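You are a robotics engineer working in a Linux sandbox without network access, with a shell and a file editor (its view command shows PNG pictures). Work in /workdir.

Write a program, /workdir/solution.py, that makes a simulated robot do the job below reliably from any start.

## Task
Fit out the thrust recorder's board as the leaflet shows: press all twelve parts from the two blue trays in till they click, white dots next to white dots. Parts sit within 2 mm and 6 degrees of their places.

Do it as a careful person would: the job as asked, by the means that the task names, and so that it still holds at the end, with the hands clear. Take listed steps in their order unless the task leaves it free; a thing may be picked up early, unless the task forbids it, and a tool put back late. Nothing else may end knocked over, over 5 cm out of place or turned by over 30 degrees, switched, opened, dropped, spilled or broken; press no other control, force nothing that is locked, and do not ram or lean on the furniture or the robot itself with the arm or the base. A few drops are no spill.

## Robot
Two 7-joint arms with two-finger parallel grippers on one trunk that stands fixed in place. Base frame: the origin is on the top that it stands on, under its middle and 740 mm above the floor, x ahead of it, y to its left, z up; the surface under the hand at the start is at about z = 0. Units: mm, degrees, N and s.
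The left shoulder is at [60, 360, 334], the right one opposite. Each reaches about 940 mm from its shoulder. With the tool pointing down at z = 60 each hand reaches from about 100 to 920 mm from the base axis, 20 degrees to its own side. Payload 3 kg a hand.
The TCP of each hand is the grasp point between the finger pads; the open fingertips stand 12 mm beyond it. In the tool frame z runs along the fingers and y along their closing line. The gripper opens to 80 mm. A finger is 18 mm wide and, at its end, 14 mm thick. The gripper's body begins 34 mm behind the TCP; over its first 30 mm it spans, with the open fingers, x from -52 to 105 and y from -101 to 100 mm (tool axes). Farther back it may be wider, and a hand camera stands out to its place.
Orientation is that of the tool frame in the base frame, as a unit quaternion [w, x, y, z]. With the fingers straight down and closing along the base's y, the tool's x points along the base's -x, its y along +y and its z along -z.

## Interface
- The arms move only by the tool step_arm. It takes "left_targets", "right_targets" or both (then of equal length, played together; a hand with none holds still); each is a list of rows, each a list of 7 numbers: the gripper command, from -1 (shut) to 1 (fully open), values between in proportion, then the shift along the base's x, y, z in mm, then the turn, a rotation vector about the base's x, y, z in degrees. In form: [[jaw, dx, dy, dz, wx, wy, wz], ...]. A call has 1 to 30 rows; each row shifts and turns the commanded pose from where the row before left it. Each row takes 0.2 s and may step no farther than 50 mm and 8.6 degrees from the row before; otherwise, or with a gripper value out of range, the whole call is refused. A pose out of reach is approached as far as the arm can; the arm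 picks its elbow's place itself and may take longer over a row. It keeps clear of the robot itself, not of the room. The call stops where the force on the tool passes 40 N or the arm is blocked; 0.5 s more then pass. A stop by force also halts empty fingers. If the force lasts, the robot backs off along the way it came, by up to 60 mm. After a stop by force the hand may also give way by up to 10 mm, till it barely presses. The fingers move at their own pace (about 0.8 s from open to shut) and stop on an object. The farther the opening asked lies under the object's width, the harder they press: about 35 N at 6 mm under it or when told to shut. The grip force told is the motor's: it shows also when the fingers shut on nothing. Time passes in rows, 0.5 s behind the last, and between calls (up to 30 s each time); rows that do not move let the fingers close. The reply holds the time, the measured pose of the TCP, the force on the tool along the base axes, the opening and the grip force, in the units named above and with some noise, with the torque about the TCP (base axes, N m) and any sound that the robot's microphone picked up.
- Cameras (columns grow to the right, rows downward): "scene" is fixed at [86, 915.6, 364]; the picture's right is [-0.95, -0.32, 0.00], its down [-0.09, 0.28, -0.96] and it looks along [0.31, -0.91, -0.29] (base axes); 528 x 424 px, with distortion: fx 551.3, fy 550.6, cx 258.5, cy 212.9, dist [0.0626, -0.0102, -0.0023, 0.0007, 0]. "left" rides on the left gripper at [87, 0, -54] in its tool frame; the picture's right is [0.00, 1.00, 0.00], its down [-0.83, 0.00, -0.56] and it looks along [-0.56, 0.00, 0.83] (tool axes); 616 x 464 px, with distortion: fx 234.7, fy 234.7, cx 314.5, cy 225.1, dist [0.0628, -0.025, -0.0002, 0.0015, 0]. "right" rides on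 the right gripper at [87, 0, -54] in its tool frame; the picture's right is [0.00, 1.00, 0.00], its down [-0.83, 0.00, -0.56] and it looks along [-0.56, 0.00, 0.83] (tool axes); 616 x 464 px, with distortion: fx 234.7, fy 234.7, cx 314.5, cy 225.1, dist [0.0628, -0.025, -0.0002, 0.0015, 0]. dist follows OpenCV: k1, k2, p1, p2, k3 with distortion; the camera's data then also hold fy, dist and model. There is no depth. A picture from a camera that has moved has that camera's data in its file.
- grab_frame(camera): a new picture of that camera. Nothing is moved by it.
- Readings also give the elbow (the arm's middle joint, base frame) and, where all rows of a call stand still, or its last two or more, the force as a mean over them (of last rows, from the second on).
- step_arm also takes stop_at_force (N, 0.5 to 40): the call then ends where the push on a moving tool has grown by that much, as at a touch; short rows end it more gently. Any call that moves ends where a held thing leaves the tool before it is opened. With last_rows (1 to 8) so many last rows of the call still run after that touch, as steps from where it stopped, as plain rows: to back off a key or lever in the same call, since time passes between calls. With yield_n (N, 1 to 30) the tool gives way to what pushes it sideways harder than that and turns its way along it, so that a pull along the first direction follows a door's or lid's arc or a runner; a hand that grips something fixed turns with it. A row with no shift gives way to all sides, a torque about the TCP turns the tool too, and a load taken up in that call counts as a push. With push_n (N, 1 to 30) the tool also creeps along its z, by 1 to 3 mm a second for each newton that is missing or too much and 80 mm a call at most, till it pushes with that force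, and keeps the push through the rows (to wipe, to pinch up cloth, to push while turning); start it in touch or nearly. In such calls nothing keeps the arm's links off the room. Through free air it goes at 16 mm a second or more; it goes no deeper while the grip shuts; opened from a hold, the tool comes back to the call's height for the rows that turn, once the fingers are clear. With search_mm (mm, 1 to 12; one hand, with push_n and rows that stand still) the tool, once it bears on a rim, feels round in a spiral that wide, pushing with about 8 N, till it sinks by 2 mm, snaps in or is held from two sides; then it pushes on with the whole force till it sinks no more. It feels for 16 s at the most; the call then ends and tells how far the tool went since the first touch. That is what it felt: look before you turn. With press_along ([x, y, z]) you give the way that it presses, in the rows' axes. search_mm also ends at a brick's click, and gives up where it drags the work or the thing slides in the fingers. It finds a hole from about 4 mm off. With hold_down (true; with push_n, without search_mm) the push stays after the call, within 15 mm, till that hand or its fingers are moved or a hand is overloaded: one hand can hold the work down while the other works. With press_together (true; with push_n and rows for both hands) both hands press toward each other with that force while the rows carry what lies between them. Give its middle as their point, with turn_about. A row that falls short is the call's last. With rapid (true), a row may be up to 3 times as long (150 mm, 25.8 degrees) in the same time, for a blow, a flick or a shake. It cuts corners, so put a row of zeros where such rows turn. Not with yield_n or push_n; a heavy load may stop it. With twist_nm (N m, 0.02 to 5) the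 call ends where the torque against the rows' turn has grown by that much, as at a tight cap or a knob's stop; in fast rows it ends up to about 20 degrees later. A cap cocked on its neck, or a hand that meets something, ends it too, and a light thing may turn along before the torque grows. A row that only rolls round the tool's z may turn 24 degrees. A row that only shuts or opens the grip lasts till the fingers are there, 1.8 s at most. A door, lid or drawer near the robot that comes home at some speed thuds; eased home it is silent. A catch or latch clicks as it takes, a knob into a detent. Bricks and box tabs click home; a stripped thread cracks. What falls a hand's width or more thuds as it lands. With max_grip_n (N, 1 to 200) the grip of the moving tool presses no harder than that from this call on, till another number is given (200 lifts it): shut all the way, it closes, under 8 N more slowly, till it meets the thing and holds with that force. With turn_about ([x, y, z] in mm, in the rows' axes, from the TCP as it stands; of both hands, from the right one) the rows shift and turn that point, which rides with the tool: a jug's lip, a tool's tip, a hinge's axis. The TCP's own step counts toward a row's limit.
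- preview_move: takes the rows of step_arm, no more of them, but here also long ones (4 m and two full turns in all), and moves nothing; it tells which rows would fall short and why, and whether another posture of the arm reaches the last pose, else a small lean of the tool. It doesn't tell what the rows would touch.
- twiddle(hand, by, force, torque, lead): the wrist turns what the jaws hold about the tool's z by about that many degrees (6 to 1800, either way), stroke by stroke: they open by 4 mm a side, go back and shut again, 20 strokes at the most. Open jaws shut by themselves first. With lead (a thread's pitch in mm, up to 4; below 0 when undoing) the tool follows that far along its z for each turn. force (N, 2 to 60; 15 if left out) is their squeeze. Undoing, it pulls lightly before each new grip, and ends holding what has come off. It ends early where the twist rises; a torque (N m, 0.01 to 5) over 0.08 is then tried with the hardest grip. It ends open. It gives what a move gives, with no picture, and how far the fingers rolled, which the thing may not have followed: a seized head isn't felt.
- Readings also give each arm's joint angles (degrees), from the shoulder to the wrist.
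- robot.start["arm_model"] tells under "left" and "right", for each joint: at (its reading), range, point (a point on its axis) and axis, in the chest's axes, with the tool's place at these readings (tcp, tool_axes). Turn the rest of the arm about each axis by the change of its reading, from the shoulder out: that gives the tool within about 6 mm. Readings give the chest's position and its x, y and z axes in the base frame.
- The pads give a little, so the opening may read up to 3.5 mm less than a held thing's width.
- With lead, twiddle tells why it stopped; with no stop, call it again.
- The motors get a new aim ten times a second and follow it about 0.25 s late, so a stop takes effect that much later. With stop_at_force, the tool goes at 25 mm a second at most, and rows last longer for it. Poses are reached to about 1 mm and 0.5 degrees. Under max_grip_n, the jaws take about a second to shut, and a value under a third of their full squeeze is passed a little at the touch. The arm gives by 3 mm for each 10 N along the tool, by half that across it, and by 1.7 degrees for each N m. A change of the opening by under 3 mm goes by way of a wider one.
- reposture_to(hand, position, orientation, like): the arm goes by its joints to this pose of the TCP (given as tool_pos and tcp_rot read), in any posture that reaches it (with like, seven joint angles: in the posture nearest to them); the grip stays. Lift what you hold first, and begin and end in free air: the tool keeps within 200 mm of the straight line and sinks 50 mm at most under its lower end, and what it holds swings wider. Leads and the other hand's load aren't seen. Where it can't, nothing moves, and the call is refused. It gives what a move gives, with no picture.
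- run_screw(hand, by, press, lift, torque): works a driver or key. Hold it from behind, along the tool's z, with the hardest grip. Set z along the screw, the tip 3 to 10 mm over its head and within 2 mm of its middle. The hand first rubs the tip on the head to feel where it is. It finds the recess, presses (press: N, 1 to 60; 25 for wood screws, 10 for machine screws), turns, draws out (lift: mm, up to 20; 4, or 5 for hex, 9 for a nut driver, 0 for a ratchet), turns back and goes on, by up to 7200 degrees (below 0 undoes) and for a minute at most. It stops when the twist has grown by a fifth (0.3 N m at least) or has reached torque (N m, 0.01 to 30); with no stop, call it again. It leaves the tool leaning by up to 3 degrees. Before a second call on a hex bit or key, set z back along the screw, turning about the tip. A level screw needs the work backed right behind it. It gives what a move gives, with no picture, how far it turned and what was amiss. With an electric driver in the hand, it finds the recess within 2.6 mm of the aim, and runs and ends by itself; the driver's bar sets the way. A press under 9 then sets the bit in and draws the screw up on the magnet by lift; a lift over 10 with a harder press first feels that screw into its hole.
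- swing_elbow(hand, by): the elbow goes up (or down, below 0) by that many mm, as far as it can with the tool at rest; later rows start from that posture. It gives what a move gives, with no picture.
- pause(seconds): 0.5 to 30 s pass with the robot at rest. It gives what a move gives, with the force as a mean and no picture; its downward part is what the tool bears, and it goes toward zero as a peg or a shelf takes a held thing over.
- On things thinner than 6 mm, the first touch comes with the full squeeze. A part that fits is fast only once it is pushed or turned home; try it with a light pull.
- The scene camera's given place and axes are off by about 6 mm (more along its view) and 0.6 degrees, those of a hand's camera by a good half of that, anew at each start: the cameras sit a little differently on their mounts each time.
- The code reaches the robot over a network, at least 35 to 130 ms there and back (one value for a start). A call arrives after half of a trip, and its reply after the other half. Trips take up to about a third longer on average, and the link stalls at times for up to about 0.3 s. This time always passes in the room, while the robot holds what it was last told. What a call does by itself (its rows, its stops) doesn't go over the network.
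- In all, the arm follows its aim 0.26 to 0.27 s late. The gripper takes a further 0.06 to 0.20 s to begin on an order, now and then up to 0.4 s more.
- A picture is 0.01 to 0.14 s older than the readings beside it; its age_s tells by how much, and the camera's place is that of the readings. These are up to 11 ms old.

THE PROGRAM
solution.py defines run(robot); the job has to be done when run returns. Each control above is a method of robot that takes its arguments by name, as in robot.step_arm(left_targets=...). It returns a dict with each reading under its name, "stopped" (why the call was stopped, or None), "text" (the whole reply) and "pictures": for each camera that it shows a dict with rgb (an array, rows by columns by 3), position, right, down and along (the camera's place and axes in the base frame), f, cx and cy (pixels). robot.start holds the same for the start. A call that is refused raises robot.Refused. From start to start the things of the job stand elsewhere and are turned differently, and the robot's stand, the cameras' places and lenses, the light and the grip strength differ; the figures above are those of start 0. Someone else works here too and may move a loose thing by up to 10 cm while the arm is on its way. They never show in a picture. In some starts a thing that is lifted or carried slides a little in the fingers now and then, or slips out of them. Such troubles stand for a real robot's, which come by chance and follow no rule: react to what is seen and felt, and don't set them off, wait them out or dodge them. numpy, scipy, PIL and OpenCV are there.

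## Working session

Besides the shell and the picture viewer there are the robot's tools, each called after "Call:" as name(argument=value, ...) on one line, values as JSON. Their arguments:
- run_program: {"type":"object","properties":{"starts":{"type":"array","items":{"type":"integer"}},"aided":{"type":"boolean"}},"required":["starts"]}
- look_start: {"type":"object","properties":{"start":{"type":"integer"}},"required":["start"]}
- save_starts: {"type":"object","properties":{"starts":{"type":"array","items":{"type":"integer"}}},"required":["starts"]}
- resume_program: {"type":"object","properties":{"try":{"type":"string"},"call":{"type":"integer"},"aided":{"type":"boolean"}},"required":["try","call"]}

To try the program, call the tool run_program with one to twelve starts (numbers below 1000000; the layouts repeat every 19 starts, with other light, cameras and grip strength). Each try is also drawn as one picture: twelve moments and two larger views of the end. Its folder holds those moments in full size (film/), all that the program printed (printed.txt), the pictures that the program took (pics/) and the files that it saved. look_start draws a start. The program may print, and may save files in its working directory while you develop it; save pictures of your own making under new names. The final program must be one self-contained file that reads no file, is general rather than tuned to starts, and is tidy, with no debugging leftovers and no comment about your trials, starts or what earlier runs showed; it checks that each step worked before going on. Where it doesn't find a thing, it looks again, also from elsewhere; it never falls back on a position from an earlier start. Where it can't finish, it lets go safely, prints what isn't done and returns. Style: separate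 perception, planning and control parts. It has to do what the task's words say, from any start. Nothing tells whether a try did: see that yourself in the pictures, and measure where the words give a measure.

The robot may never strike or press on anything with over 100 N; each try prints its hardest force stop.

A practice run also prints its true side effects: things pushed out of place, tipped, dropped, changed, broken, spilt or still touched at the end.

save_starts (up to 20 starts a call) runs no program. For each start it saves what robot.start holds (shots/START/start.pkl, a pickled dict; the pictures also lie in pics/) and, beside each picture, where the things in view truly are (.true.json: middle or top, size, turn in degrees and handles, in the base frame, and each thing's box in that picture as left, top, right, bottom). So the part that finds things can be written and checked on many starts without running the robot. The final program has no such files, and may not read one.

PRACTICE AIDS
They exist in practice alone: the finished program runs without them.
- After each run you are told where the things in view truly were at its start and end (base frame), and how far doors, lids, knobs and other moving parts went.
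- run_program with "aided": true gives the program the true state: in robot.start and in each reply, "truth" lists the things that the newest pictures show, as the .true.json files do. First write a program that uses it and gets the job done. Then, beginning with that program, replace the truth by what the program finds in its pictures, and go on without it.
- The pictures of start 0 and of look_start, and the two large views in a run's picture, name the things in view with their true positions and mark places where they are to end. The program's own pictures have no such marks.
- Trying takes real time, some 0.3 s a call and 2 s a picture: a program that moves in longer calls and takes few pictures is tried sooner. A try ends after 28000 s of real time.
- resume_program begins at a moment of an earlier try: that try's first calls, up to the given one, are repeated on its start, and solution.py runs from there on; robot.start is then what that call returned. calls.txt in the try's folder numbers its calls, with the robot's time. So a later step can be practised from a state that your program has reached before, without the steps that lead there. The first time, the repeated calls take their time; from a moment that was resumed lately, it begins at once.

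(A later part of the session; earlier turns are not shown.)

```bash
cd /workdir; cat src/s_scout.py src/t_job.py
```

```text
# ======================================================================================================================
# Control: looking about
# ======================================================================================================================

class Scout:
    """Takes the cameras to where they are needed and keeps the scene up to date."""

    SURE_LIKENESS, LEAST_LIKENESS = .32, .24

    def __init__(self, hands, scene):
        self.hands, self.scene = hands, scene

    def view_from(self, hand, poses):
        """A view from the first of the poses that the hand can get to, in a list; an empty one if it gets to none."""
        arm = self.hands.engage(hand)
        return [arm.look()] if any(self.hands.try_travel(arm, pose, 4.) for pose in poses) else []

    def views_from_above(self, ys):
        return [view for y in ys for view in self.view_from('left' if y > 0 else 'right', overhead_poses(y))]

    def plain(self, view):
        return in_plain_light(view, view.outline(BOARD_BASE, self.scene.board))

    def look_at(self, place, misfit, hands):
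        """A close view of a place, from the direction with the least misfit that one of the hands can manage; or None."""
        tools = {hand: self.hands.arms[hand].pose for hand in hands}
        liked = min(hands, key=lambda hand: easiest_strain(hand, place) + .5 * (hand != self.hands.active))
        for hand, pose in itertools.islice(close_poses(self.scene, tools, place, misfit, liked), 16):
            for view in self.view_from(hand, [pose]):
                return self.plain(view)
        return None

    def spot_board(self, views):
        """Searches views from above for the board; tells whether one shows it clearly."""
        likeness, board = max((search_board(view, self.scene.seated) for view in views), key=first, default=(0, None))
        if likeness > self.LEAST_LIKENESS:
            self.scene.board = board
        return likeness > self.SURE_LIKENESS + .04

    def get_bearings(self):
        """Finds the board and the leaflet, and by the board each camera's true place on its hand."""
        views = []
        for ys in ((80, -80), (-200, 200), (0, 320)):
            views += self.views_from_above(ys)
            if self.spot_board(views):
                break
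        if self.scene.board is None:
            raise Setback('the board is nowhere to be seen')
        self.scene.note_leaflet(Overview(views, self.scene.board), 15.)
        for hand in (self.hands.active, other_hand(self.hands.active)):
            self.calibrate(hand)

    def calibrate(self, hand):
        arm = self.hands.arms[hand]
        for _ in range(3):
            views = [view for poses in calibration_poses(hand, self.scene.board) for view in self.view_from(hand, poses)]
            table_z = self.feel_table_height(arm)
            if len(views) >= 3 and abs(table_z) < 3:
                eye, board, misfit = calibrate(views, arm.eye, self.scene.board.at_height(table_z))
                if misfit < 2:
                    arm.eye, arm.table_z, self.scene.board = eye, board.p[2], board
                    return
            self.spot_board(self.view_from(hand, overhead_poses(self.scene.board.p[1])))
        raise Setback(f'the views of the {hand} camera do not agree')

    def feel_table_height(self, arm):
        """The table's height as this arm has it, by a light touch on the empty socket in the middle of the board."""
        socket = min(SOCKETS, key=lambda socket: norm(socket.seat.p))
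        arm.set_opening(0)
        for tool in pushing_tools(self.scene, socket, arm.name, SOCKET_Z):
            if self.hands.try_travel(arm, approach(tool)[1]):
                arm.follow(approach(tool)[:1], 15.)
                arm.feel(-22 * Z, 3.)
                arm.play(arm.still(2))
                height = arm.pose.p[2] - FINGER_REACH - SOCKET_Z
                arm.leave()
                return height
        return 0.

    def survey(self):
        """Looks the whole table over."""
        middle, side = self.scene.board.p[1], side_of(self.hands.active)
        ys = [middle + side * offset for offset in (70, 240, 410, -70, -240, -410)]
        views = self.views_from_above(sorted(ys, key=lambda y: side * y <= 0))
        near = sorted(views, key=lambda view: abs(view.camera.p[1] - middle))[:2]
        if not (self.follow_board(near[0]) or self.spot_board(near)):
            self.spot_board(views)
        self.scene.note_all(Overview(views, self.scene.board))

    def follow_board(self, view, least=SURE_LIKENESS):
        """Refines the board's pose by a view; tells whether the view shows it about where it was."""
        likeness, board = track_board(view, self.scene.board, self.scene.seated)
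        if likeness > least:
            table_z = self.hands.arms[view.hand].table_z
            self.scene.board = fit_board(view, board.at_height(table_z), self.scene.seated)[0]
        return likeness > least

    def find(self, kind):
        """A loose part of a kind, looked at closely. If none is where the survey had one, the table is surveyed anew."""
        for is_fresh in (False, True):
            if is_fresh:
                self.survey()
            for part in sorted(self.scene.parts, key=lambda part: (part.pose is None, not part.is_likely)):
                if kind in part.kinds and part in self.scene.parts and not part.views:
                    self.examine(part)
                if part.views and part.kind is kind and part in self.scene.parts:
                    return part
        raise Setback(f'no {kind.name} is to be seen')

    def examine(self, part):
        """Finds what a part is and how it lies, and the same for its neighbours. If nothing is there, it is struck off."""
        scene, hands, place = self.scene, list(SHOULDERS), part.place
        taken, views, finding = [], [], None
        while len(taken) < (4 if finding else 2) and len(views) < (2 if finding and finding.margin > .03 else 3):
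            view = self.look_at(place, new_angle_on(place, finding, taken), hands)
            if view is None:
                break
            taken, hands = taken + [view], [view.hand]
            better = recognise(part.kinds, views + [view], place, scene.floor_at(place), scene.known(part), 7 if finding else 10)
            if better:
                views, finding, place = views + [view], better, better.pose(better.kind.shape.middle)
        if len(views) < 2:
            scene.parts.remove(part)
            return
        scene.note_part(part, finding, views)
        for other in list(scene.parts):
            if other in scene.parts and other.pose is None and other.is_likely and norm(other.place - part.place) < 70:
                finding = recognise(other.kinds, views, other.place, scene.floor_at(other.place), scene.known())
                if finding:
                    scene.note_part(other, finding, [])

    def confirm(self, part, arm):
        """Makes sure, from just above a part, that it is still there; and finds its pose as this arm has it."""
        views = [view for view in part.views if view.hand == arm.name] + [self.plain(arm.look())]
        pose, strength = refit(part.kind, views, part.pose, self.scene.known(part), [2, 2, .3, .1, .1, 2])
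        if strength < 1 or norm(pose.p - part.pose.p) > 5:
            part.forget()
            raise Setback(f'the {part.kind.name} is no longer where it was')
        part.identify(part.kind, pose, views)

    def check_grip(self, arm):
        """Finds how the held part sits in the hand now. Gives the view, without the part."""
        view, load = arm.look(), arm.load
        load.grip = fit_grip(view.unmasked(), load.kind, load.grip)
        return view.without(load.kind.shape, view.tool @ load.grip)

    def shows_seated(self, view, socket, seat):
        pose = self.scene.board @ seat
        found, strength = refit(socket.kind, [view], pose, self.scene.known(), [2, 2, .3, .1, .1, 3])
        return strength > 0 and norm(found.p - pose.p) < 2.5 and socket.kind.turn_between(found, pose) < 8

    def check_seated(self, arm, socket, seat):
        """Makes sure that a part has stayed in its socket; in doubt, by further looks."""
        views, place = [self.plain(arm.look())], self.scene.board(seat.p)
        while not self.shows_seated(views[-1], socket, seat):
            view = self.look_at(place, new_angle_on(place, None, views), [arm.name]) if len(views) < 3 else None
            if view is None:
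                raise Setback(f'the {socket.kind.name} is not seen in its socket')
            self.follow_board(view)
            views.append(view)


# ======================================================================================================================
# Control: the job
# ======================================================================================================================

# For each kind: how high over its seat it meets the socket, the step to press by and the most force. Under the knob
# there is a push button, so it gets the lightest touch.
PRESSES = {kind: (SHAFT_Z - kind.seat_z, .8, 6.) if kind is KNOB else (PIN_LENGTH, 1.2, 19.) for kind in KINDS}


class Fitter:
    """Fits the parts in the leaflet's order."""

    ATTEMPTS = 9
    HOVER_Z = 46.
    AIM_OFFSETS = ((0, 0), (0, 0), (1.5, 0), (-1.5, 0), (0, 1.2), (0, -1.2), (3, 0), (-3, 0))

    def __init__(self, robot):
        self.robot, self.scene = robot, Scene()
        self.hands = Hands(robot, self.scene)
        self.scout = Scout(self.hands, self.scene)
        self.failed_tools = []

    def work(self):
        self.hands.rise()
        self.scout.get_bearings()
        self.scout.survey()
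        for socket in SOCKETS:
            self.fit(socket)
        self.hands.park_both()

    def fit(self, socket):
        must_recover = False
        for _ in range(self.ATTEMPTS):
            try:
                if must_recover:
                    self.make_safe()
                    self.scout.survey()
                    must_recover = False
                self.advance(socket)
            except (Setback, self.robot.Refused) as setback:
                print(f'{socket.label}: {setback}')
                must_recover = True
            if socket in self.scene.seated:
                return
        raise Setback(f'giving up on {socket.label}')

    def advance(self, socket):
        """Seats a part, or else brings it a step nearer to that."""
        part = self.scout.find(socket.kind)
        is_upright = upper_side(part.kind, part.pose)[2] > .7
        main = self.try_directly if is_upright else self.try_by_handover
        if not (main(part, socket) or self.try_moving(part) or self.try_dragging(part)):
            raise Setback(f'there is no way to take the {part.kind.name}')

    def is_untried(self, hand, tool):
        gaps = [tool.twist_to(other) for name, other in self.failed_tools if name == hand]
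        return all(norm(gap[:3]) > 2.5 or norm(gap[3:]) > 10 for gap in gaps)

    def can_take(self, hand, tool, *later):
        return self.is_untried(hand, tool) and self.hands.engage(hand).reaches([tool, *later])

    def try_directly(self, part, socket):
        for hand, hold, end in direct_plans(self.scene, part, socket, self.hands.active):
            if self.can_take(hand, part.pose @ hold.tool, end):
                self.seat(self.pick(hand, part, hold), socket)
                return True
        return False

    def try_by_handover(self, part, socket):
        for hand, giver, taker, meeting, ends in handover_plans(self.scene, part, socket):
            other = self.hands.arms[other_hand(hand)]
            if self.can_take(hand, part.pose @ giver.tool, meeting @ giver.tool) and other.reaches([meeting @ taker.tool] + ends):
                self.hand_over(self.pick(hand, part, giver), other, taker, meeting)
                if seat_choices(self.scene, socket, other.name, other.load.grip, taker.opening):
                    self.seat(other, socket)
                else:
                    self.put_down(other)
                return True
        return False

    def try_moving(self, part):
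        for hand, hold in move_plans(self.scene, part):
            if self.can_take(hand, part.pose @ hold.tool):
                self.put_down(self.pick(hand, part, hold))
                return True
        return False

    def try_dragging(self, part):
        for hand, tool, shift in drag_plans(self.scene, part):
            if self.can_take(hand, tool):
                self.drag(hand, part, tool, shift)
                return True
        return False

    def come_down_on(self, hand, part, tool, opening, force):
        """Takes a hand to a pose given in a part's frame. Gives the arm and how far above that pose it was stopped."""
        arm = self.hands.engage(hand)
        arm.set_opening(opening)
        self.failed_tools.append((hand, part.pose @ tool))
        self.hands.travel(arm, approach(part.pose @ tool)[1])
        self.scout.confirm(part, arm)
        return arm, arm.ease_in(part.pose @ tool, -Z, 12., force)

    def pick(self, hand, part, hold):
        arm, short = self.come_down_on(hand, part, hold.tool, hold.opening, 5.)
        if short > 2:
            raise Setback(f'the fingers met something above the {part.kind.name}')
        arm.grip(part.kind, part.pose, hold)
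        self.scene.parts.remove(part)
        self.failed_tools.pop()
        arm.leave()
        return arm

    def drag(self, hand, part, tool, shift):
        arm, _ = self.come_down_on(hand, part, part.pose.inv() @ tool.shifted(-3 * Z), 0, 3.)
        arm.step(-2 * Z)
        before = arm.pose.p
        arm.feel(shift, 14.)
        part.forget(arm.pose.p - before)
        arm.leave()

    def hand_over(self, one, other, taker, meeting):
        """One hand holds its part up at the meeting pose, and the other takes it by the top."""
        self.hands.travel(one, meeting @ one.load.grip.inv())
        self.scout.check_grip(one)
        kind, pose = one.load.kind, one.pose @ one.load.grip
        other.set_opening(taker.opening + 2)
        views = []
        for stations in HANDOVER_STATIONS:
            if not any(self.hands.try_travel(other, pose @ taker.tool @ Pose(station), 3.) for station in stations):
                raise Setback(f'the {other.name} hand cannot get at the {kind.name}')
            views.append(other.look().unmasked())
        pose, facing = fit_offered(kind, views[1:], pose)
        tool = pose @ taker.tool
        if other.ease_in(tool, tool.R[:, 2], 8., 3.) > 2.5:
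            raise Setback(f'the {other.name} hand met something before the {kind.name}')
        other.grip(kind, pose, taker)
        other.load.grip = other.load.grip @ facing
        one.release(4)
        one.follow([one.pose @ Pose(-70 * Z)], 15.)
        other.play(other.still(1))
        self.hands.engage(other.name)

    def hover(self, arm, socket):
        """Brings the held part over its socket. Gives the seat, in the board's frame, that it is lined up with."""
        scene, load = self.scene, arm.load
        choices = seat_choices(scene, socket, arm.name, load.grip, load.hold.opening, arm.pose)
        for _, seat in choices[:6]:
            if self.hands.try_travel(arm, (scene.board @ seat).at_height(self.HOVER_Z) @ load.grip.inv()):
                return seat
        raise Setback(f'the {load.kind.name} cannot be brought to its socket as it is held')

    def line_up(self, arm, socket):
        """Hovers till one view shows both the part and the board where they are taken to be. Gives the seat."""
        least = Scout.SURE_LIKENESS
        for _ in range(5):
            seat = self.hover(arm, socket)
            planned = self.scene.board @ seat @ arm.load.grip.inv()
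            if not self.scout.follow_board(self.scout.check_grip(arm), least):
                self.scout.spot_board(self.scout.view_from(arm.name, overhead_poses(self.scene.board.p[1])))
                least = Scout.LEAST_LIKENESS
                continue
            change = planned.twist_to(self.scene.board @ seat @ arm.load.grip.inv())
            if norm(change[:3]) < 3 and norm(change[3:]) < 3:
                return seat
        raise Setback(f'the {socket.kind.name} could not be lined up with its socket')

    def seat(self, arm, socket):
        """Presses the held part home. If it stays on top, it is lined up anew and tried a little to one side."""
        kind = socket.kind
        entry = PRESSES[kind][0]
        for along, across in self.AIM_OFFSETS:
            seat = self.line_up(arm, socket)
            goal = self.scene.board @ seat @ arm.load.grip.inv()
            pressing = arm.press(goal.shifted(rot(Z * yaw_of(goal)) @ [along, across, 0]), *PRESSES[kind])
            if pressing.clicked or (pressing.height < min(pressing.contact, entry) - 1.5 and pressing.contact > entry - 2.5):
                arm.release()
                arm.leave()
                if not pressing.clicked:
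                    self.push_home(arm, socket)
                self.scout.check_seated(arm, socket, seat)
                self.scene.seated.append(socket)
                return
            if 1 < abs(pressing.contact - entry) < 3.5:
                arm.load.grip = arm.load.grip.shifted((entry - pressing.contact) * arm.pose.R[2])
            arm.follow([arm.pose.at_height(goal.p[2] + self.HOVER_Z - kind.seat_z)], 8.)
        raise Setback(f'the {kind.name} does not go in')

    def push_home(self, arm, socket):
        """Presses on a part whose pins are in but that has not clicked, with the shut fingertips."""
        kind, (entry, step, limit) = socket.kind, PRESSES[socket.kind]
        arm.set_opening(0)
        for tool in pushing_tools(self.scene, socket, arm.name, kind.seat_z + kind.height_in_the_middle):
            if self.hands.try_travel(arm, approach(tool)[1]):
                pressing = arm.press(tool, entry, step, 1.4 * limit)
                arm.leave()
                if pressing.clicked or pressing.height < .8:
                    return
                break
        raise Setback(f'the {kind.name} sticks half way in')

    def put_down(self, arm):
        """Sets the held part down where there is room round it."""
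        self.hands.engage(arm.name)
        load = arm.load
        for goal in resting_tools(self.scene, arm.name, arm.pose, load.kind, load.grip, load.hold):
            if arm.reaches([goal]) and self.hands.try_travel(arm, approach(goal)[1]):
                lying = goal @ load.grip
                self.scout.check_grip(arm)
                arm.follow(approach(lying @ load.grip.inv())[:1], 15.)
                arm.feel(-24 * Z, 3.)
                self.scene.parts.insert(0, Part((load.kind,), lying(load.kind.shape.middle)))
                arm.release(4)
                arm.leave()
                return
        raise Setback(f'there is no room to put the {load.kind.name} down')

    def make_safe(self):
        """Draws the hands back from whatever they are at, puts down what they hold and parks them."""
        arms = sorted(self.hands.arms.values(), key=lambda arm: arm.load is not None)
        for arm, other in zip(arms, arms[::-1]):
            if arm.body.at(arm.pose).gap(other.body.at(other.pose), 40.) < 40:
                arm.follow([arm.pose @ Pose(-90 * Z)], 15.)
            elif arm.body.at(arm.pose).bottom() < self.HOVER_Z - 8:
                arm.leave()
        for arm in arms:
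            if arm.load:
                self.put_down(arm)
        self.hands.park_both()

    def give_up(self):
        for _ in range(3):
            try:
                self.make_safe()
                return
            except (Setback, self.robot.Refused) as setback:
                print(f'while letting go: {setback}')


def run(robot):
    fitter = Fitter(robot)
    try:
        fitter.work()
    except (Setback, robot.Refused) as setback:
        print(setback)
        fitter.give_up()
    left = [socket.label for socket in SOCKETS if socket not in fitter.scene.seated]
    print(f'not done: {", ".join(left)}' if left else 'all twelve parts are in')
```

View /workdir/runs/016_start11/pics/000_scene.png

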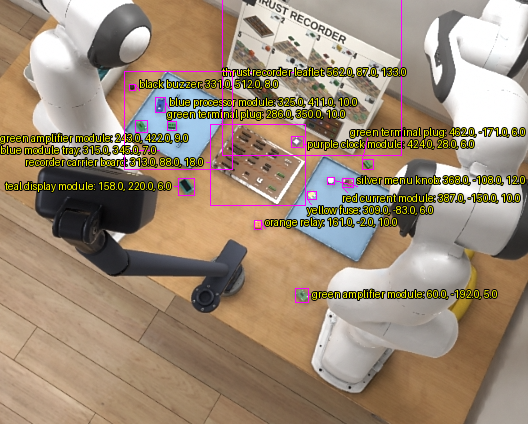

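```bash
cd /workdir; cat src/m_room.py src/n_sight.py
```

```text
# ======================================================================================================================
# Planning: what stands where
# ======================================================================================================================

class Boxes:
    """A set of boxes, each with its middle, its axes (as columns) and its half sizes."""

    def __init__(self, middles=(), axes=(), halves=()):
        self.middles, self.halves = np.reshape(middles, (-1, 3)), np.reshape(halves, (-1, 3))
        self.axes = np.reshape(axes, (-1, 3, 3))
        self.extents = np.einsum('nij,nj->ni', abs(self.axes), self.halves)

    @classmethod
    def between(cls, low, high, margin=0.):
        low, high = np.reshape(low, (-1, 3)), np.reshape(high, (-1, 3))
        return cls((low + high) / 2, [np.eye(3)] * len(low), (high - low) / 2 + margin)

    @classmethod
    def round(cls, shape, margin=0.):
        return cls.between(shape.low, shape.high, margin)

    @classmethod
    def column(cls, place, radius, z0, z1):
        return cls([[*place[:2], (z0 + z1) / 2]] * 3, [rot(Z * turn) for turn in (0, 60, 120)],
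                   [[radius, .58 * radius, (z1 - z0) / 2]] * 3)

    @classmethod
    def rod(cls, start, end):
        return cls((start + end) / 2, least_turn(Z, end - start), [2, 2, norm(end - start) / 2])

    def at(self, pose):
        return Boxes(pose(self.middles), pose.R @ self.axes, self.halves)

    def __add__(self, other):
        return Boxes(*(np.concatenate(pair) for pair in zip((self.middles, self.axes, self.halves),
                                                            (other.middles, other.axes, other.halves))))

    def bottom(self):
        return float((self.middles - self.extents)[:, 2].min())

    def gap(self, other, enough=10.):
        """A lower bound of the distance between the two sets, up to `enough`; below zero where they overlap."""
        apart = abs(self.middles[:, None] - other.middles) - self.extents[:, None] - other.extents
        i, j = np.nonzero(apart.max(2) < enough)
        if not len(i):
            return enough
        one, two = self.axes[i].transpose(0, 2, 1), other.axes[j].transpose(0, 2, 1)
        lines = np.concatenate([one, two, np.cross(one[:, :, None], two[:, None]).reshape(-1, 9, 3)], axis=1)
        lengths = np.linalg.norm(lines, axis=2)
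        gaps = (abs(lines @ (self.middles[i] - other.middles[j])[..., None])
                - abs(lines @ self.axes[i]) @ self.halves[i][..., None]
                - abs(lines @ other.axes[j]) @ other.halves[j][..., None])[..., 0]
        return min(enough, float(np.where(lengths > .05, gaps / np.maximum(lengths, .05), -np.inf).max(1).min()))


SHOULDERS = {'left': np.array([60., 360, 334]), 'right': np.array([60., -360, 334])}
ROBOT_BOXES = (Boxes.column(SHOULDERS['left'], 72, 0, 400) + Boxes.column(SHOULDERS['right'], 72, 0, 400)
               + Boxes.between([-100, -70, 0], [65, 70, 900]))
HAND_BOXES = Boxes.round(Shape(HAND_SOLIDS), 2.) + Boxes.round(Shape(WRIST_SOLIDS), 5.)
CLUTTER_HEIGHT = 80.


@functools.lru_cache(maxsize=None)
def hand_boxes(opening):
    return Boxes.round(Shape(finger_solids(opening))) + HAND_BOXES


def boxes_over(mask, chart, height, band=10):
    """Boxes of one height that cover a mask on a chart."""
    lows, highs = [], []
    for column in range(0, mask.shape[1], band):
        steps = np.flatnonzero(np.diff(np.r_[0, mask[:, column:column + band].any(1), 0]))
        for start, end in steps.reshape(-1, 2):
            used = column + np.flatnonzero(mask[start:end, column:column + band].any(0))
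            lows.append(chart.places([used[0], start]))
            highs.append(chart.places([used[-1], end], height))
    return Boxes.between(lows, highs, 5.)


def standing_bounds(shape):
    """The bounds of what stands up from the deck in a socket's shape."""
    tall = shape.high[:, 2] > DECK_Z
    return shape.low[tall].min(0), shape.high[tall].max(0)


class Part:
    """A loose part: at first only a place and the kinds that it may be, after a close look its kind and pose."""

    def __init__(self, kinds, place, is_likely=True):
        self.kinds, self.place, self.is_likely = kinds, place, is_likely
        self.pose, self.views = None, []

    @property
    def kind(self):
        return self.kinds[0]

    def identify(self, kind, pose, views):
        self.kinds, self.place, self.is_likely = (kind,), pose(kind.shape.middle), True
        self.pose, self.views = pose, views

    def forget(self, shift=0.):
        self.place, self.pose, self.views = self.place + shift * FLAT[:3], None, []

    def is_piece_of(self, other):
        """Whether this is only a spot on another part that has been looked at closely."""
        if other is self or other.pose is None or (self.pose and self.kind.radius >= other.kind.radius):
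            return False
        return Boxes.column(self.place, 1, self.place[2] - 3, self.place[2] + 3).gap(other.boxes()) < 0

    def boxes(self):
        if self.pose is None:
            return Boxes.column(self.place, max(kind.radius for kind in self.kinds) + 2, 0, 26)
        return Boxes.between(*self.kind.shape.bounds, .3).at(self.pose)


class Scene:
    """All that is known about the table."""

    def __init__(self):
        self.board, self.leaflet, self.seated = None, None, []
        self.trays, self.parts = [], []
        self.bulky, self.small = ROBOT_BOXES, Boxes()

    def note_leaflet(self, overview, margin):
        self.leaflet = overview.find_leaflet()
        self.bulky = (ROBOT_BOXES + Boxes.round(LEAFLET, margin).at(self.leaflet @ LEAFLET_LEAN)
                      + Boxes.between([LEAFLET_DEPTH + 15, -2000, 0], [600, 2000, 2000]).at(self.leaflet))

    def note_all(self, overview):
        """Takes in all that a new survey shows."""
        self.note_leaflet(overview, 4.)
        self.trays = overview.find_trays()
        self.small = Boxes()
        for tray in self.trays:
            stands, pose = overview.find_stands(tray)
            self.small += Boxes.between(TRAY.low[1:], TRAY.high[1:], .3).at(tray) + Boxes.round(stands, .3).at(pose)
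        leaflet = grow(overview.covered_by(LEAFLET, self.leaflet @ LEAFLET_LEAN, 10), 2)
        board = grow(overview.footprint(BOARD_BASE, self.board), 2)
        trays = [grow(overview.footprint(TRAY, tray), 5) for tray in self.trays]
        bulk, clutter = overview.find_clutter(np.any([leaflet, grow(board, 5)] + trays, axis=0))
        right, left = overview.find_table()
        self.bulky += (boxes_over(clutter, overview.chart, CLUTTER_HEIGHT)
                       + Boxes.between([[-500, left, 0], [-500, right - 500, 0]], [[900, left + 500, 2000], [900, right, 2000]]))
        weight = np.select([leaflet | bulk, grow(clutter, 5), board], [0, .2, .5], 1)
        found = sorted(overview.find_parts(weight, self.known(), self.seated), key=first, reverse=True)
        self.parts = [Part(kinds, place, is_likely) for strength, kinds, place, is_likely in found
                      if strength > (.08 if is_likely else .2)]

    def note_part(self, part, finding, views):
        """Takes in a close look at a part. If it seems to lie about on the floor, it most likely does."""
        kind, pose = finding.kind, finding.pose
        height = lowest(kind, pose) - self.floor_at(pose(kind.shape.middle))
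        part.identify(kind, pose.shifted(-.7 * height * Z * (height < 2.5)), views)
        self.parts = [one for one in self.parts if not any(one.is_piece_of(other) for other in self.parts)]

    def known(self, without=None):
        """The shapes and poses of the board and of the parts that have been looked at closely."""
        return ([(shape, self.board) for shape in [BOARD_BASE, DECK] + board_shapes(self.seated)]
                + [(part.kind.shape, part.pose) for part in self.parts if part.pose and part is not without])

    def obstacles(self, without=None):
        """All that a hand must keep clear of, but for one part or socket. The table and the trays' floors are left out."""
        boxes = self.bulky + self.small
        if self.board:
            bounds = np.array([BOARD_BASE.bounds] + [standing_bounds(shape) for socket, shape
                                                     in zip(SOCKETS, board_shapes(self.seated)) if socket is not without])
            boxes += Boxes.between(bounds[:, 0], bounds[:, 1]).at(self.board)
        return sum((part.boxes() for part in self.parts if part.is_likely and part is not without), boxes)

    def floor_at(self, place):
        """The height of what a part at this place would stand on."""
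        def is_over(shape, pose):
            return bool((abs(pose.inv()(place)[:2]) < shape.bounds[1, :2]).all())

        on_tray = any(is_over(TRAY, tray) for tray in self.trays)
        return self.board.p[2] + (DECK_Z if is_over(BOARD_BASE, self.board) else TRAY_FLOOR_Z if on_tray else 0)


# ======================================================================================================================
# Planning: ways for the hands
# ======================================================================================================================

DOWN = np.diag([-1., 1, -1])
WRIST_MIDDLE, WRIST_RANGE = {'left': -45., 'right': 45.}, 160.
NEAREST_REACH, FARTHEST_REACH = 252., 790.


def side_of(hand):
    return np.sign(SHOULDERS[hand][1])


def other_hand(hand):
    return 'left' if hand == 'right' else 'right'


def hand_turn(yaw, tilt=0., roll=0.):
    """The tool's axes: fingers down, tilted with the camera's side down, rolled with one finger down, and turned."""
    return rot(Z * yaw) @ rot(X * roll) @ rot(-Y * tilt) @ DOWN


def yaw_of(pose):
    return heading(pose.R[:, 1]) - 90


def bearing(hand, point):
    return heading(point - SHOULDERS[hand])


def wrist_turn(hand, pose):
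    """How far the wrist is turned from the middle of its range."""
    return wrap(yaw_of(pose) - bearing(hand, pose.p) - WRIST_MIDDLE[hand])


def radius_of(hand, pose):
    """How far the wrist stands out from the shoulder, as seen from above."""
    return norm((pose.p - 200 * pose.R[:, 2] - SHOULDERS[hand])[:2])


def strain(hand, pose):
    """How awkward a pose is for an arm: nothing in the middle of its reach, infinite beyond it."""
    radius, turn = radius_of(hand, pose), abs(wrist_turn(hand, pose))
    if not NEAREST_REACH < radius < FARTHEST_REACH or turn > WRIST_RANGE:
        return np.inf
    return (turn / 130) ** 4 + max(0, 310 - radius) / 30 + max(0, radius - 560) / 100


def easiest_strain(hand, place):
    return min(3., strain(hand, Pose(place, hand_turn(bearing(hand, place) + WRIST_MIDDLE[hand]))))


def sweep(hand, start, end, pace=20., turn=4.):
    """Poses from one to another, on a way that keeps off the shoulder and doesn't wind the wrist up."""
    shoulder = SHOULDERS[hand]
    turns = [wrist_turn(hand, pose) + WRIST_MIDDLE[hand] for pose in (start, end)]
    leans = [rotvec(rot(-Z * yaw_of(pose)) @ pose.R @ DOWN) for pose in (start, end)]
    least = min(norm((pose.p - shoulder)[:2]) for pose in (start, end))
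    swing = abs(turns[1] - turns[0] + wrap(bearing(hand, end.p) - bearing(hand, start.p))) + norm(leans[1] - leans[0])
    count = int(np.ceil(max(norm(end.p - start.p) / pace, swing / turn, 1)))
    poses = []
    for share in np.arange(1, count) / count:
        out = start.p + share * (end.p - start.p) - shoulder
        out[:2] *= max(1, min(least, 320) / norm(out[:2]))
        yaw = heading(out) + turns[0] + share * (turns[1] - turns[0])
        poses.append(Pose(shoulder + out, rot(Z * yaw) @ rot(leans[0] + share * (leans[1] - leans[0])) @ DOWN))
    return poses + [end]


def through(hand, marks, **steps):
    return [pose for a, b in zip(marks, marks[1:]) if norm(a.twist_to(b)) > .01 for pose in sweep(hand, a, b, **steps)] or marks[-1:]


def marks_between(start, end, height):
    """Up, over and down."""
    return [start, start.at_height(max(height, start.p[2])), end.at_height(max(height, end.p[2])), end]


def routes(hand, start, end, body, obstacles):
    """Ways between two poses on which the body keeps clear: straight, else up and over, else by the middle of the reach."""
    def clearance(pose):
        boxes = body.at(pose)
        return min(boxes.gap(obstacles), boxes.bottom() - 20)

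    needed = min(8., clearance(start) - .5, clearance(end) - .5)
    choices = [marks_between(start, end, height) for height in (0,) * (norm(end.p - start.p) < 120) + (100, 160, 240, 340)]
    ahead = np.mean([bearing(hand, pose.p) for pose in (start, end)])
    for height in (170, 330):
        middle = Pose(SHOULDERS[hand] * FLAT[:3] + rot(Z * ahead) @ [350, 0, height], hand_turn(ahead + WRIST_MIDDLE[hand]))
        marks = marks_between(start, end, 100)
        choices.append(marks[:2] + [middle] + marks[2:])
    tried = set()
    for marks in choices:
        heights = tuple(round(mark.p[2]) for mark in marks)
        if heights not in tried:
            tried.add(heights)
            way = through(hand, marks)
            if all(clearance(pose) > needed for pose in way):
                yield way[::-2][::-1]


# ======================================================================================================================
# Planning: where to look from
# ======================================================================================================================

EYE_PLACE, EYE_SLANT = np.array([87., 0, -54]), 34.
HANDOVER_STATIONS = (  # where a hand stops on its way to a part that is held out to it, in its own axes; with choices
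    ((0, 0, -110),), ((-45, 0, -70), (0, 0, -110)), ((0, 0, -22),))


def vantage(target, yaw, tilt, slant, distance, aside=0.):
    """The tool's pose from which its camera sees a target from that distance, and that far from straight above."""
    turn = hand_turn(yaw, tilt)
    return Pose(target - distance * hand_turn(yaw, slant) @ rot(X * aside)[:, 2] - turn @ EYE_PLACE, turn)


def overhead_poses(y, xs=(390, 350, 310)):
    """Poses for a look straight down from high above, the best first."""
    return [vantage(np.array([x, y, 0]), 0, -EYE_SLANT, 0, 340) for x in xs]


def parking_pose(hand, board):
    side = side_of(hand)
    return Pose([430, side * max(300, 340 + side * (board.p[1] if board else 0)), 470], DOWN)


def calibration_poses(hand, board):
    """For each of several quite different views of the board, the poses that would do, the best first."""
    ahead = bearing(hand, board.p) / 3
    wishes = ((0, -32, 0, 50), (0, 8, 0, -50), (-75, -15, 0, 0), (-35, -30, -40, -40), (35, 0, -20, 40), (75, -15, 0, 0))
    return [[vantage(board.p + [x, y, DECK_Z], ahead + yaw * share, tilt, tilt + EYE_SLANT - 4, distance)
             for distance, share in ((155, 1), (185, 1), (185, .6), (230, .6))] for yaw, tilt, x, y in wishes]


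def new_angle_on(place, finding, views):
    """A measure of misfit for the direction of a look: first from above, then unlike the others and at the part's top."""
    top = finding.pose.R[:, 2] if finding else Z

    def misfit(direction):
        if not views:
            return angle_between(direction, Z)
        nearest = min(angle_between(direction, view.camera.p - place) for view in views)
        return 1.5 * max(0, 38 - nearest) + (abs(top[2]) < .7) * max(0, angle_between(direction, top) - 55)

    return misfit


def close_poses(scene, tools, target, misfit, liked):
    """Hands and poses for a close look at a place, the best first.

    `tools` has each hand's present pose, `misfit` tells by how many degrees a direction to look from is off the wish.
    """
    choices = []
    for yaw, tilt, dip, aside, distance in itertools.product(range(-180, 180, 30), (12, 0, -20, -35, -50), (4, -12, -30),
                                                             (0, 25, -25), (130, 170, 220)):
        pose = vantage(target, yaw, tilt, tilt + EYE_SLANT + dip, distance, aside)
        direction = pose(EYE_PLACE) - target
        if angle_between(direction, Z) < 52:
            cost = misfit(direction) / 7 + (distance - 130) / 25 + (abs(dip) + abs(aside)) / 30 + abs(tilt + 10) / 40
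            for hand, tool in tools.items():
                swing = abs(wrist_turn(hand, pose) - wrist_turn(hand, tool))
                choices.append((cost + strain(hand, pose) + swing / 120 + 3 * (hand != liked), hand, pose))
    obstacles, seen = scene.obstacles(), collections.Counter()
    for cost, hand, pose in sorted(choices, key=first):
        body, eye, turn = hand_boxes(FULL_OPENING).at(pose), pose(EYE_PLACE), (hand, *pose.R.round(2).flat)
        if (np.isfinite(cost) and seen[turn] < 2 and body.bottom() > 30 and body.gap(obstacles) > 6
                and Boxes.rod(eye, target + 20 * unit(eye - target)).gap(scene.bulky) > 0):
            seen[turn] += 1
            yield hand, pose
```

```bash
cd /workdir; cat src/o_holds.py src/p_plans.py
```

```text
# ======================================================================================================================
# Planning: how to hold a part
# ======================================================================================================================

class Hold:
    """A way to hold a part from one side: the tool's pose in its frame, the width held and the opening to come with."""

    def __init__(self, side, tool, width, play, cost):
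        self.side, self.tool, self.width, self.cost = side, tool, width, cost
        self.opening = int(round(width + 2 * play))


def extent(kind, direction):
    """Half the size of a part's body along a direction of its own frame."""
    half = np.ptp(kind.body, axis=0) / 2
    if kind.is_round:
        return half[0] * norm(direction[:2]) + half[2] * abs(direction[2])
    return half @ abs(direction)


def upper_side(kind, pose):
    """The side of a part that faces up, as a direction in its own frame."""
    up = pose.R[2]
    if kind.is_round and abs(up[2]) < .7:
        return unit(up * [1, 1, 0])
    axis = abs(up * [1, 1, 1 + .6 * kind.is_flat]).argmax()
    return np.eye(3)[axis] * np.sign(up[axis])


def closing_lines(kind, side):
    """The directions in which the fingers can close when they come from that side."""
    if abs(side[2]) > .7:
        return [rot(Z * turn)[:, 1] for turn in range(0, 360, 15 if kind.is_round else 90)]
    return [np.cross(side, Z), np.cross(Z, side), Z, -Z]


def hold_at(kind, side, line, bite, slide=0., tilt=0., play=4., cost=0.):
    """Fingers that come from a side, close along a line and reach `bite` past the body's near face."""
    across = np.cross(side, line)
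    turn = np.array([across, line, -side]).T @ rot(-Y * tilt)
    lowest_corner = FINGER_REACH * abs(turn[:, 2] @ side) + FINGER_WIDTH / 2 * abs(turn[:, 0] @ side)
    place = (kind.body.mean(0) + side * (extent(kind, side) - bite + lowest_corner)
             + across * (slide - 9 * turn[:, 2] @ across))
    width = 2 * extent(kind, line)
    if abs(line[2]) > .7:
        place, width = place - Z * (kind.body[:, 2].mean() - kind.height / 2), kind.height
    return Hold(side, Pose(place, turn), width, play, cost)


def bites(kind, side):
    """How far the fingers may reach down a part, the firmest first."""
    if kind.is_flat and abs(side[2]) > .7:
        return [3.4] if side[2] > 0 else [4.3, 2.6]
    full = 2 * extent(kind, side) - (1.5 if abs(side[2]) > .7 else .9)
    shallow = (9.5,) if kind.is_round and abs(side[2]) < .7 else (6.5, 3.8)
    return [min(full, 12.)] + [bite for bite in shallow if bite < full - 1]


def holds(kind, side, tilts, farthest):
    """The holds on a part from one side with these tilts, off its middle by so much at most; the best first."""
    found = []
    for line in closing_lines(kind, side):
        room = extent(kind, np.cross(side, line))
        steps = [step for step in (3, 6, 9, 13) if step <= min(farthest, room + 2 * (not kind.is_round))]
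        for (rank, bite), slide, tilt, play in itertools.product(enumerate(bites(kind, side)), [0] + steps + [-step for step in steps],
                                                                 tilts, (4., 2.)):
            cost = (rank + abs(slide) / 4 + abs(tilt) / 12 + (4 - play) / 1.5 + 4 * (abs(line[2]) > .7)
                    + (extent(kind, line) > room + 1) * (2 if room < 4 else .5))
            deeper = kind.is_flat * (side[2] > .7) * min(abs(tilt) / 12, 3)
            found.append(hold_at(kind, side, line, bite + deeper, slide, tilt, play, cost))
    return sorted(found, key=lambda hold: hold.cost)


def handover_holds(kind, side):
    """Pairs of holds for turning a part pins-down: one hand has it from the given side, the other takes it from above."""
    pairs, half = [], extent(kind, Z)
    for line, flip, play in itertools.product(closing_lines(kind, side), (1, -1), (4., 2.)):
        if abs(line[2]) > .7:
            continue
        cost = (4 - play) / 1.5
        if kind.is_flat:
            givers = [hold_at(kind, side, line, bite, play=play) for bite in bites(kind, side)] * int(side[2] < -.7)
            taker = hold_at(kind, Z, flip * np.cross(Z, line), bites(kind, Z)[0])
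        else:
            taker = hold_at(kind, Z, flip * line, half - .5)
            if side[2] < -.7:
                givers = [hold_at(kind, side, line, half - 1, play=play)]
            else:
                camera_up = np.cross(side, line)[2]
                givers = [hold_at(kind, side, line, bites(kind, side)[0], -camera_up * (FINGER_WIDTH / 2 + 1), play=play)]
                cost += 2 * (camera_up > 0) + (taker.tool.R[:, 0] @ side > 0)
        for rank, giver in enumerate(givers):
            if HAND_BOXES.at(giver.tool).gap(HAND_BOXES.at(taker.tool)) > 2:
                giver.cost = cost + rank
                pairs.append((giver, taker))
    return sorted(pairs, key=lambda pair: pair[0].cost)


def meeting_poses(giver_hand, giver, taker):
    """Poses of a part in mid-air at which the two hands, leaning toward each other, could both hold it."""
    one, two = -giver.tool.R[:, 2], -taker.tool.R[:, 2]
    toward = unit(one - two)
    if norm(one + two) > .5:
        ups, heights = [unit(one + two)], (140, 220)
    else:
        cameras = giver.tool.R[:, 0] + taker.tool.R[:, 0]
        ups, heights = [unit(cameras if norm(cameras) > .5 else giver.tool.R[:, 0]) * sign for sign in (1, -1)], (200, 300)
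    for spin, z, x, up in itertools.product((0, 25, -25, 50, -50), heights, (400, 350, 300), ups):
        outward = rot(Z * spin) @ Y * side_of(giver_hand)
        turn = np.array([outward, Z, np.cross(outward, Z)]).T @ np.array([toward, up, np.cross(toward, up)])
        yield Pose([x, 0, z], turn)


# ======================================================================================================================
# Planning: what to do with a part. Each function gives its choices, the best first; the arm's reach is asked later.
# ======================================================================================================================

def approach(tool):
    """The poses by which a hand leaves a part that it has gripped: straight up, then back along its fingers."""
    lifted = tool.shifted(16 * Z)
    return [lifted, lifted.shifted(26 * unit(Z - tool.R[:, 2]))]


def room_for(tool, opening, obstacles, floor=0.):
    """How much room the open hand has at a pose and on its way there; below zero if it would touch something."""
    body = hand_boxes(opening)
    if body.at(tool).bottom() < floor + .3:
        return -1.
    room = body.at(tool).gap(obstacles)
    return room if room < 0 else min([room] + [body.at(pose).gap(obstacles) for pose in approach(tool)])


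def tightness(room):
    return np.inf if room < .4 else max(0., 3 - room) * .7


def pick_choices(scene, part, options):
    """Those of the holds that a hand can take on a part where it lies: (cost, hand, hold)."""
    obstacles, floor = scene.obstacles(part), lowest(part.kind, part.pose)
    choices, counts = [], collections.Counter()
    for hold in options:
        tool, turn = part.pose @ hold.tool, tuple(hold.tool.R.round(2).flat)
        strains = {hand: strain(hand, tool) for hand in SHOULDERS}
        if counts[turn] < 6 and min(strains.values()) < np.inf and tool.R[2, 2] < -.5:
            cost = hold.cost + tightness(room_for(tool, hold.opening, obstacles, floor))
            counts[turn] += cost < np.inf
            choices += [(cost + strains[hand], hand, hold) for hand in SHOULDERS if cost + strains[hand] < np.inf]
    return sorted(choices, key=first)


def one_of_each_turn(choices):
    """The best choice for each hand and each way of turning it."""
    best = {}
    for choice in sorted(choices, key=first):
        best.setdefault((choice[1], *choice[2].tool.R.round(2).flat), choice)
    return [choice[1:] for choice in best.values()]


def seat_choices(scene, socket, hand, grip, opening, coming_from=None):
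    """The poses of the part, in the board's frame, at which a hand with that grip can seat it: (cost, pose)."""
    obstacles = scene.obstacles(socket)
    choices = []
    for spin in socket.kind.spins():
        seat = socket.seat @ Pose(R=spin)
        tool = scene.board @ seat @ grip.inv()
        cost = strain(hand, tool)
        if cost < np.inf:
            swing = abs(wrist_turn(hand, tool) - wrist_turn(hand, coming_from or tool))
            choices.append((cost + swing / 150 + tightness(room_for(tool, opening, obstacles) + .5), seat))
    return sorted((choice for choice in choices if choice[0] < np.inf), key=first)


def direct_plans(scene, part, socket, liked):
    """Ways for one hand to take an upright part and seat it: (hand, hold, the tool's pose at the socket)."""
    plans = []
    for cost, hand, hold in pick_choices(scene, part, holds(part.kind, Z, (0, 12, -12), 3))[:60]:
        for more, seat in seat_choices(scene, socket, hand, hold.tool.inv(), hold.opening)[:1]:
            plans.append((cost + more + .7 * (hand != liked), hand, hold, scene.board @ seat @ hold.tool))
    return one_of_each_turn(plans)[:12]


def handover_plans(scene, part, socket):
    """Ways to turn a part pins-down between the hands: (first hand, its hold, the other's hold, where they meet, seats)."""
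    pairs = dict(handover_holds(part.kind, upper_side(part.kind, part.pose)))
    obstacles, plans = scene.obstacles(part), []
    for cost, hand, giver in pick_choices(scene, part, list(pairs)):
        taker, other = pairs[giver], other_hand(hand)
        seats = seat_choices(scene, socket, other, taker.tool.inv(), taker.opening)[:1]
        if not seats and not (part.kind.is_flat or part.kind.is_round or part.kind is RELAY):
            continue
        meetings = (meeting for meeting in meeting_poses(hand, giver, taker) if all(
            abs(wrist_turn(name, meeting @ hold.tool)) < WRIST_RANGE
            and (hand_boxes(hold.opening) + HAND_BOXES.at(Pose([-20, 0, -80]))).at(meeting @ hold.tool).gap(obstacles) > 8
            for name, hold in ((hand, giver), (other, taker))))
        ends = [scene.board @ seat @ taker.tool for _, seat in seats]
        for rank, meeting in enumerate(itertools.islice(meetings, 0, 24, 3)):
            plans.append((cost + (seats[0][0] if seats else 4) + rank, hand, giver, taker, meeting, ends))
    return [plan[1:] for plan in sorted(plans, key=first)[:40]]


def move_plans(scene, part):
    """Any way at all to take a part, so as to put it down where there is more room: (hand, hold)."""
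    options = holds(part.kind, upper_side(part.kind, part.pose), (0, 15, -15, 30, -30, 45, -45), 13)
    return one_of_each_turn(pick_choices(scene, part, options))[:30]


def resting_tools(scene, hand, tool, kind, grip, hold):
    """Poses of the tool at which a held part lies level at a roomy place, with the side up that the hand came from."""
    rest = least_turn(hold.side, Z) if hold.side[2] > -.7 else rot(X * 180)
    obstacles, spots = scene.obstacles(), []
    for x, y in itertools.product(range(190, 470, 20), range(-330, 340, 20)):
        spot = np.array([x, y + scene.board.p[1] / 2, 0.])
        if (Boxes.column(spot, kind.radius + 24, 0, 50) + Boxes.column(spot, 115, 55, 130)).gap(obstacles, 1.) > 0:
            spots.append((sum(easiest_strain(name, spot) for name in SHOULDERS) + norm((spot - tool.p)[:2]) / 300, spot))
    for _, spot in sorted(spots, key=first)[:40:4]:
        choices = []
        for turn in range(0, 360, 45):
            lying = Pose(R=rot(Z * (heading(scene.board.R[:, 0]) + turn)) @ rest)
            lying = lying.shifted(spot - lying(kind.shape.middle) * FLAT[:3] + Z * (scene.floor_at(spot) - lowest(kind, lying)))
            goal = lying @ grip.inv()
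            if room_for(goal, hold.opening + 4, obstacles, -5) > 3:
                choices.append((strain(hand, goal) + abs(wrist_turn(hand, goal)) / 100 + abs(wrap(turn)) / 200, goal))
        yield from (goal for cost, goal in sorted(choices, key=first)[:2] if cost < np.inf)


def drag_plans(scene, part):
    """Ways to draw a part out of a corner under the shut fingertips: (hand, the tool's pose on the part, the shift)."""
    obstacles, own = scene.obstacles(part), part.boxes()
    top = part.pose(part.kind.shape.corners)[:, 2].max()
    middle = np.r_[part.pose(part.kind.body.mean(0))[:2], top]
    nearest = min(SHOULDERS.values(), key=lambda shoulder: norm(shoulder - middle))
    shifts = []
    for turn in range(0, 360, 15):
        shift = rot(Z * turn) @ X * 28
        rooms = [own.at(Pose(share * shift)).gap(obstacles, 20.) for share in (0, .3, .6, 1)]
        if min(rooms[1:]) > min(rooms[0], 1.) - .5:
            outward = unit((middle - nearest) * FLAT[:3]) @ shift * (norm((middle - nearest)[:2]) < 270)
            shifts.append((rooms[-1] + outward, shift))
    plans = []
    for rank, (_, shift) in enumerate(sorted(shifts, key=first, reverse=True)[:3]):
        for yaw, tilt, roll, ahead in itertools.product(range(0, 360, 30), (0, -25, -45, 25, 45), (0, 25, -25), (0, 6)):
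            turn = hand_turn(yaw, tilt, roll)
            tips = rectangle(FINGER_REACH * Z, FINGER_WIDTH / 2 * X, FINGER_THICKNESS * Y) @ turn.T
            tool = Pose(middle + ahead * unit(shift) - tips[tips[:, 2] < tips[:, 2].min() + 1].mean(0), turn)
            strains = {hand: strain(hand, tool) for hand in SHOULDERS}
            if min(strains.values()) < np.inf and min(room_for(pose, 0, obstacles) for pose in (tool, tool.shifted(shift))) > .2:
                plans += [(strains[hand] + rank / 2 + abs(tilt) / 15 + abs(roll) / 8 + ahead / 4, hand, tool, shift)
                          for hand in SHOULDERS if strains[hand] < np.inf]
    return [plan[1:] for plan in sorted(plans, key=first)[:120:2]]


def pushing_tools(scene, socket, hand, top):
    """Poses at which the shut fingertips rest on the middle of a socket's place, at that height above the table."""
    obstacles, choices = scene.obstacles(socket), []
    for turn in range(0, 360, 90):
        tool = scene.board @ Pose([*socket.seat.p[:2], top + FINGER_REACH], hand_turn(turn))
        choices.append((strain(hand, tool) + tightness(room_for(tool, 0, obstacles)) + turn % 180 / 30, tool))
    return [tool for cost, tool in sorted(choices, key=first) if cost < np.inf]
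```

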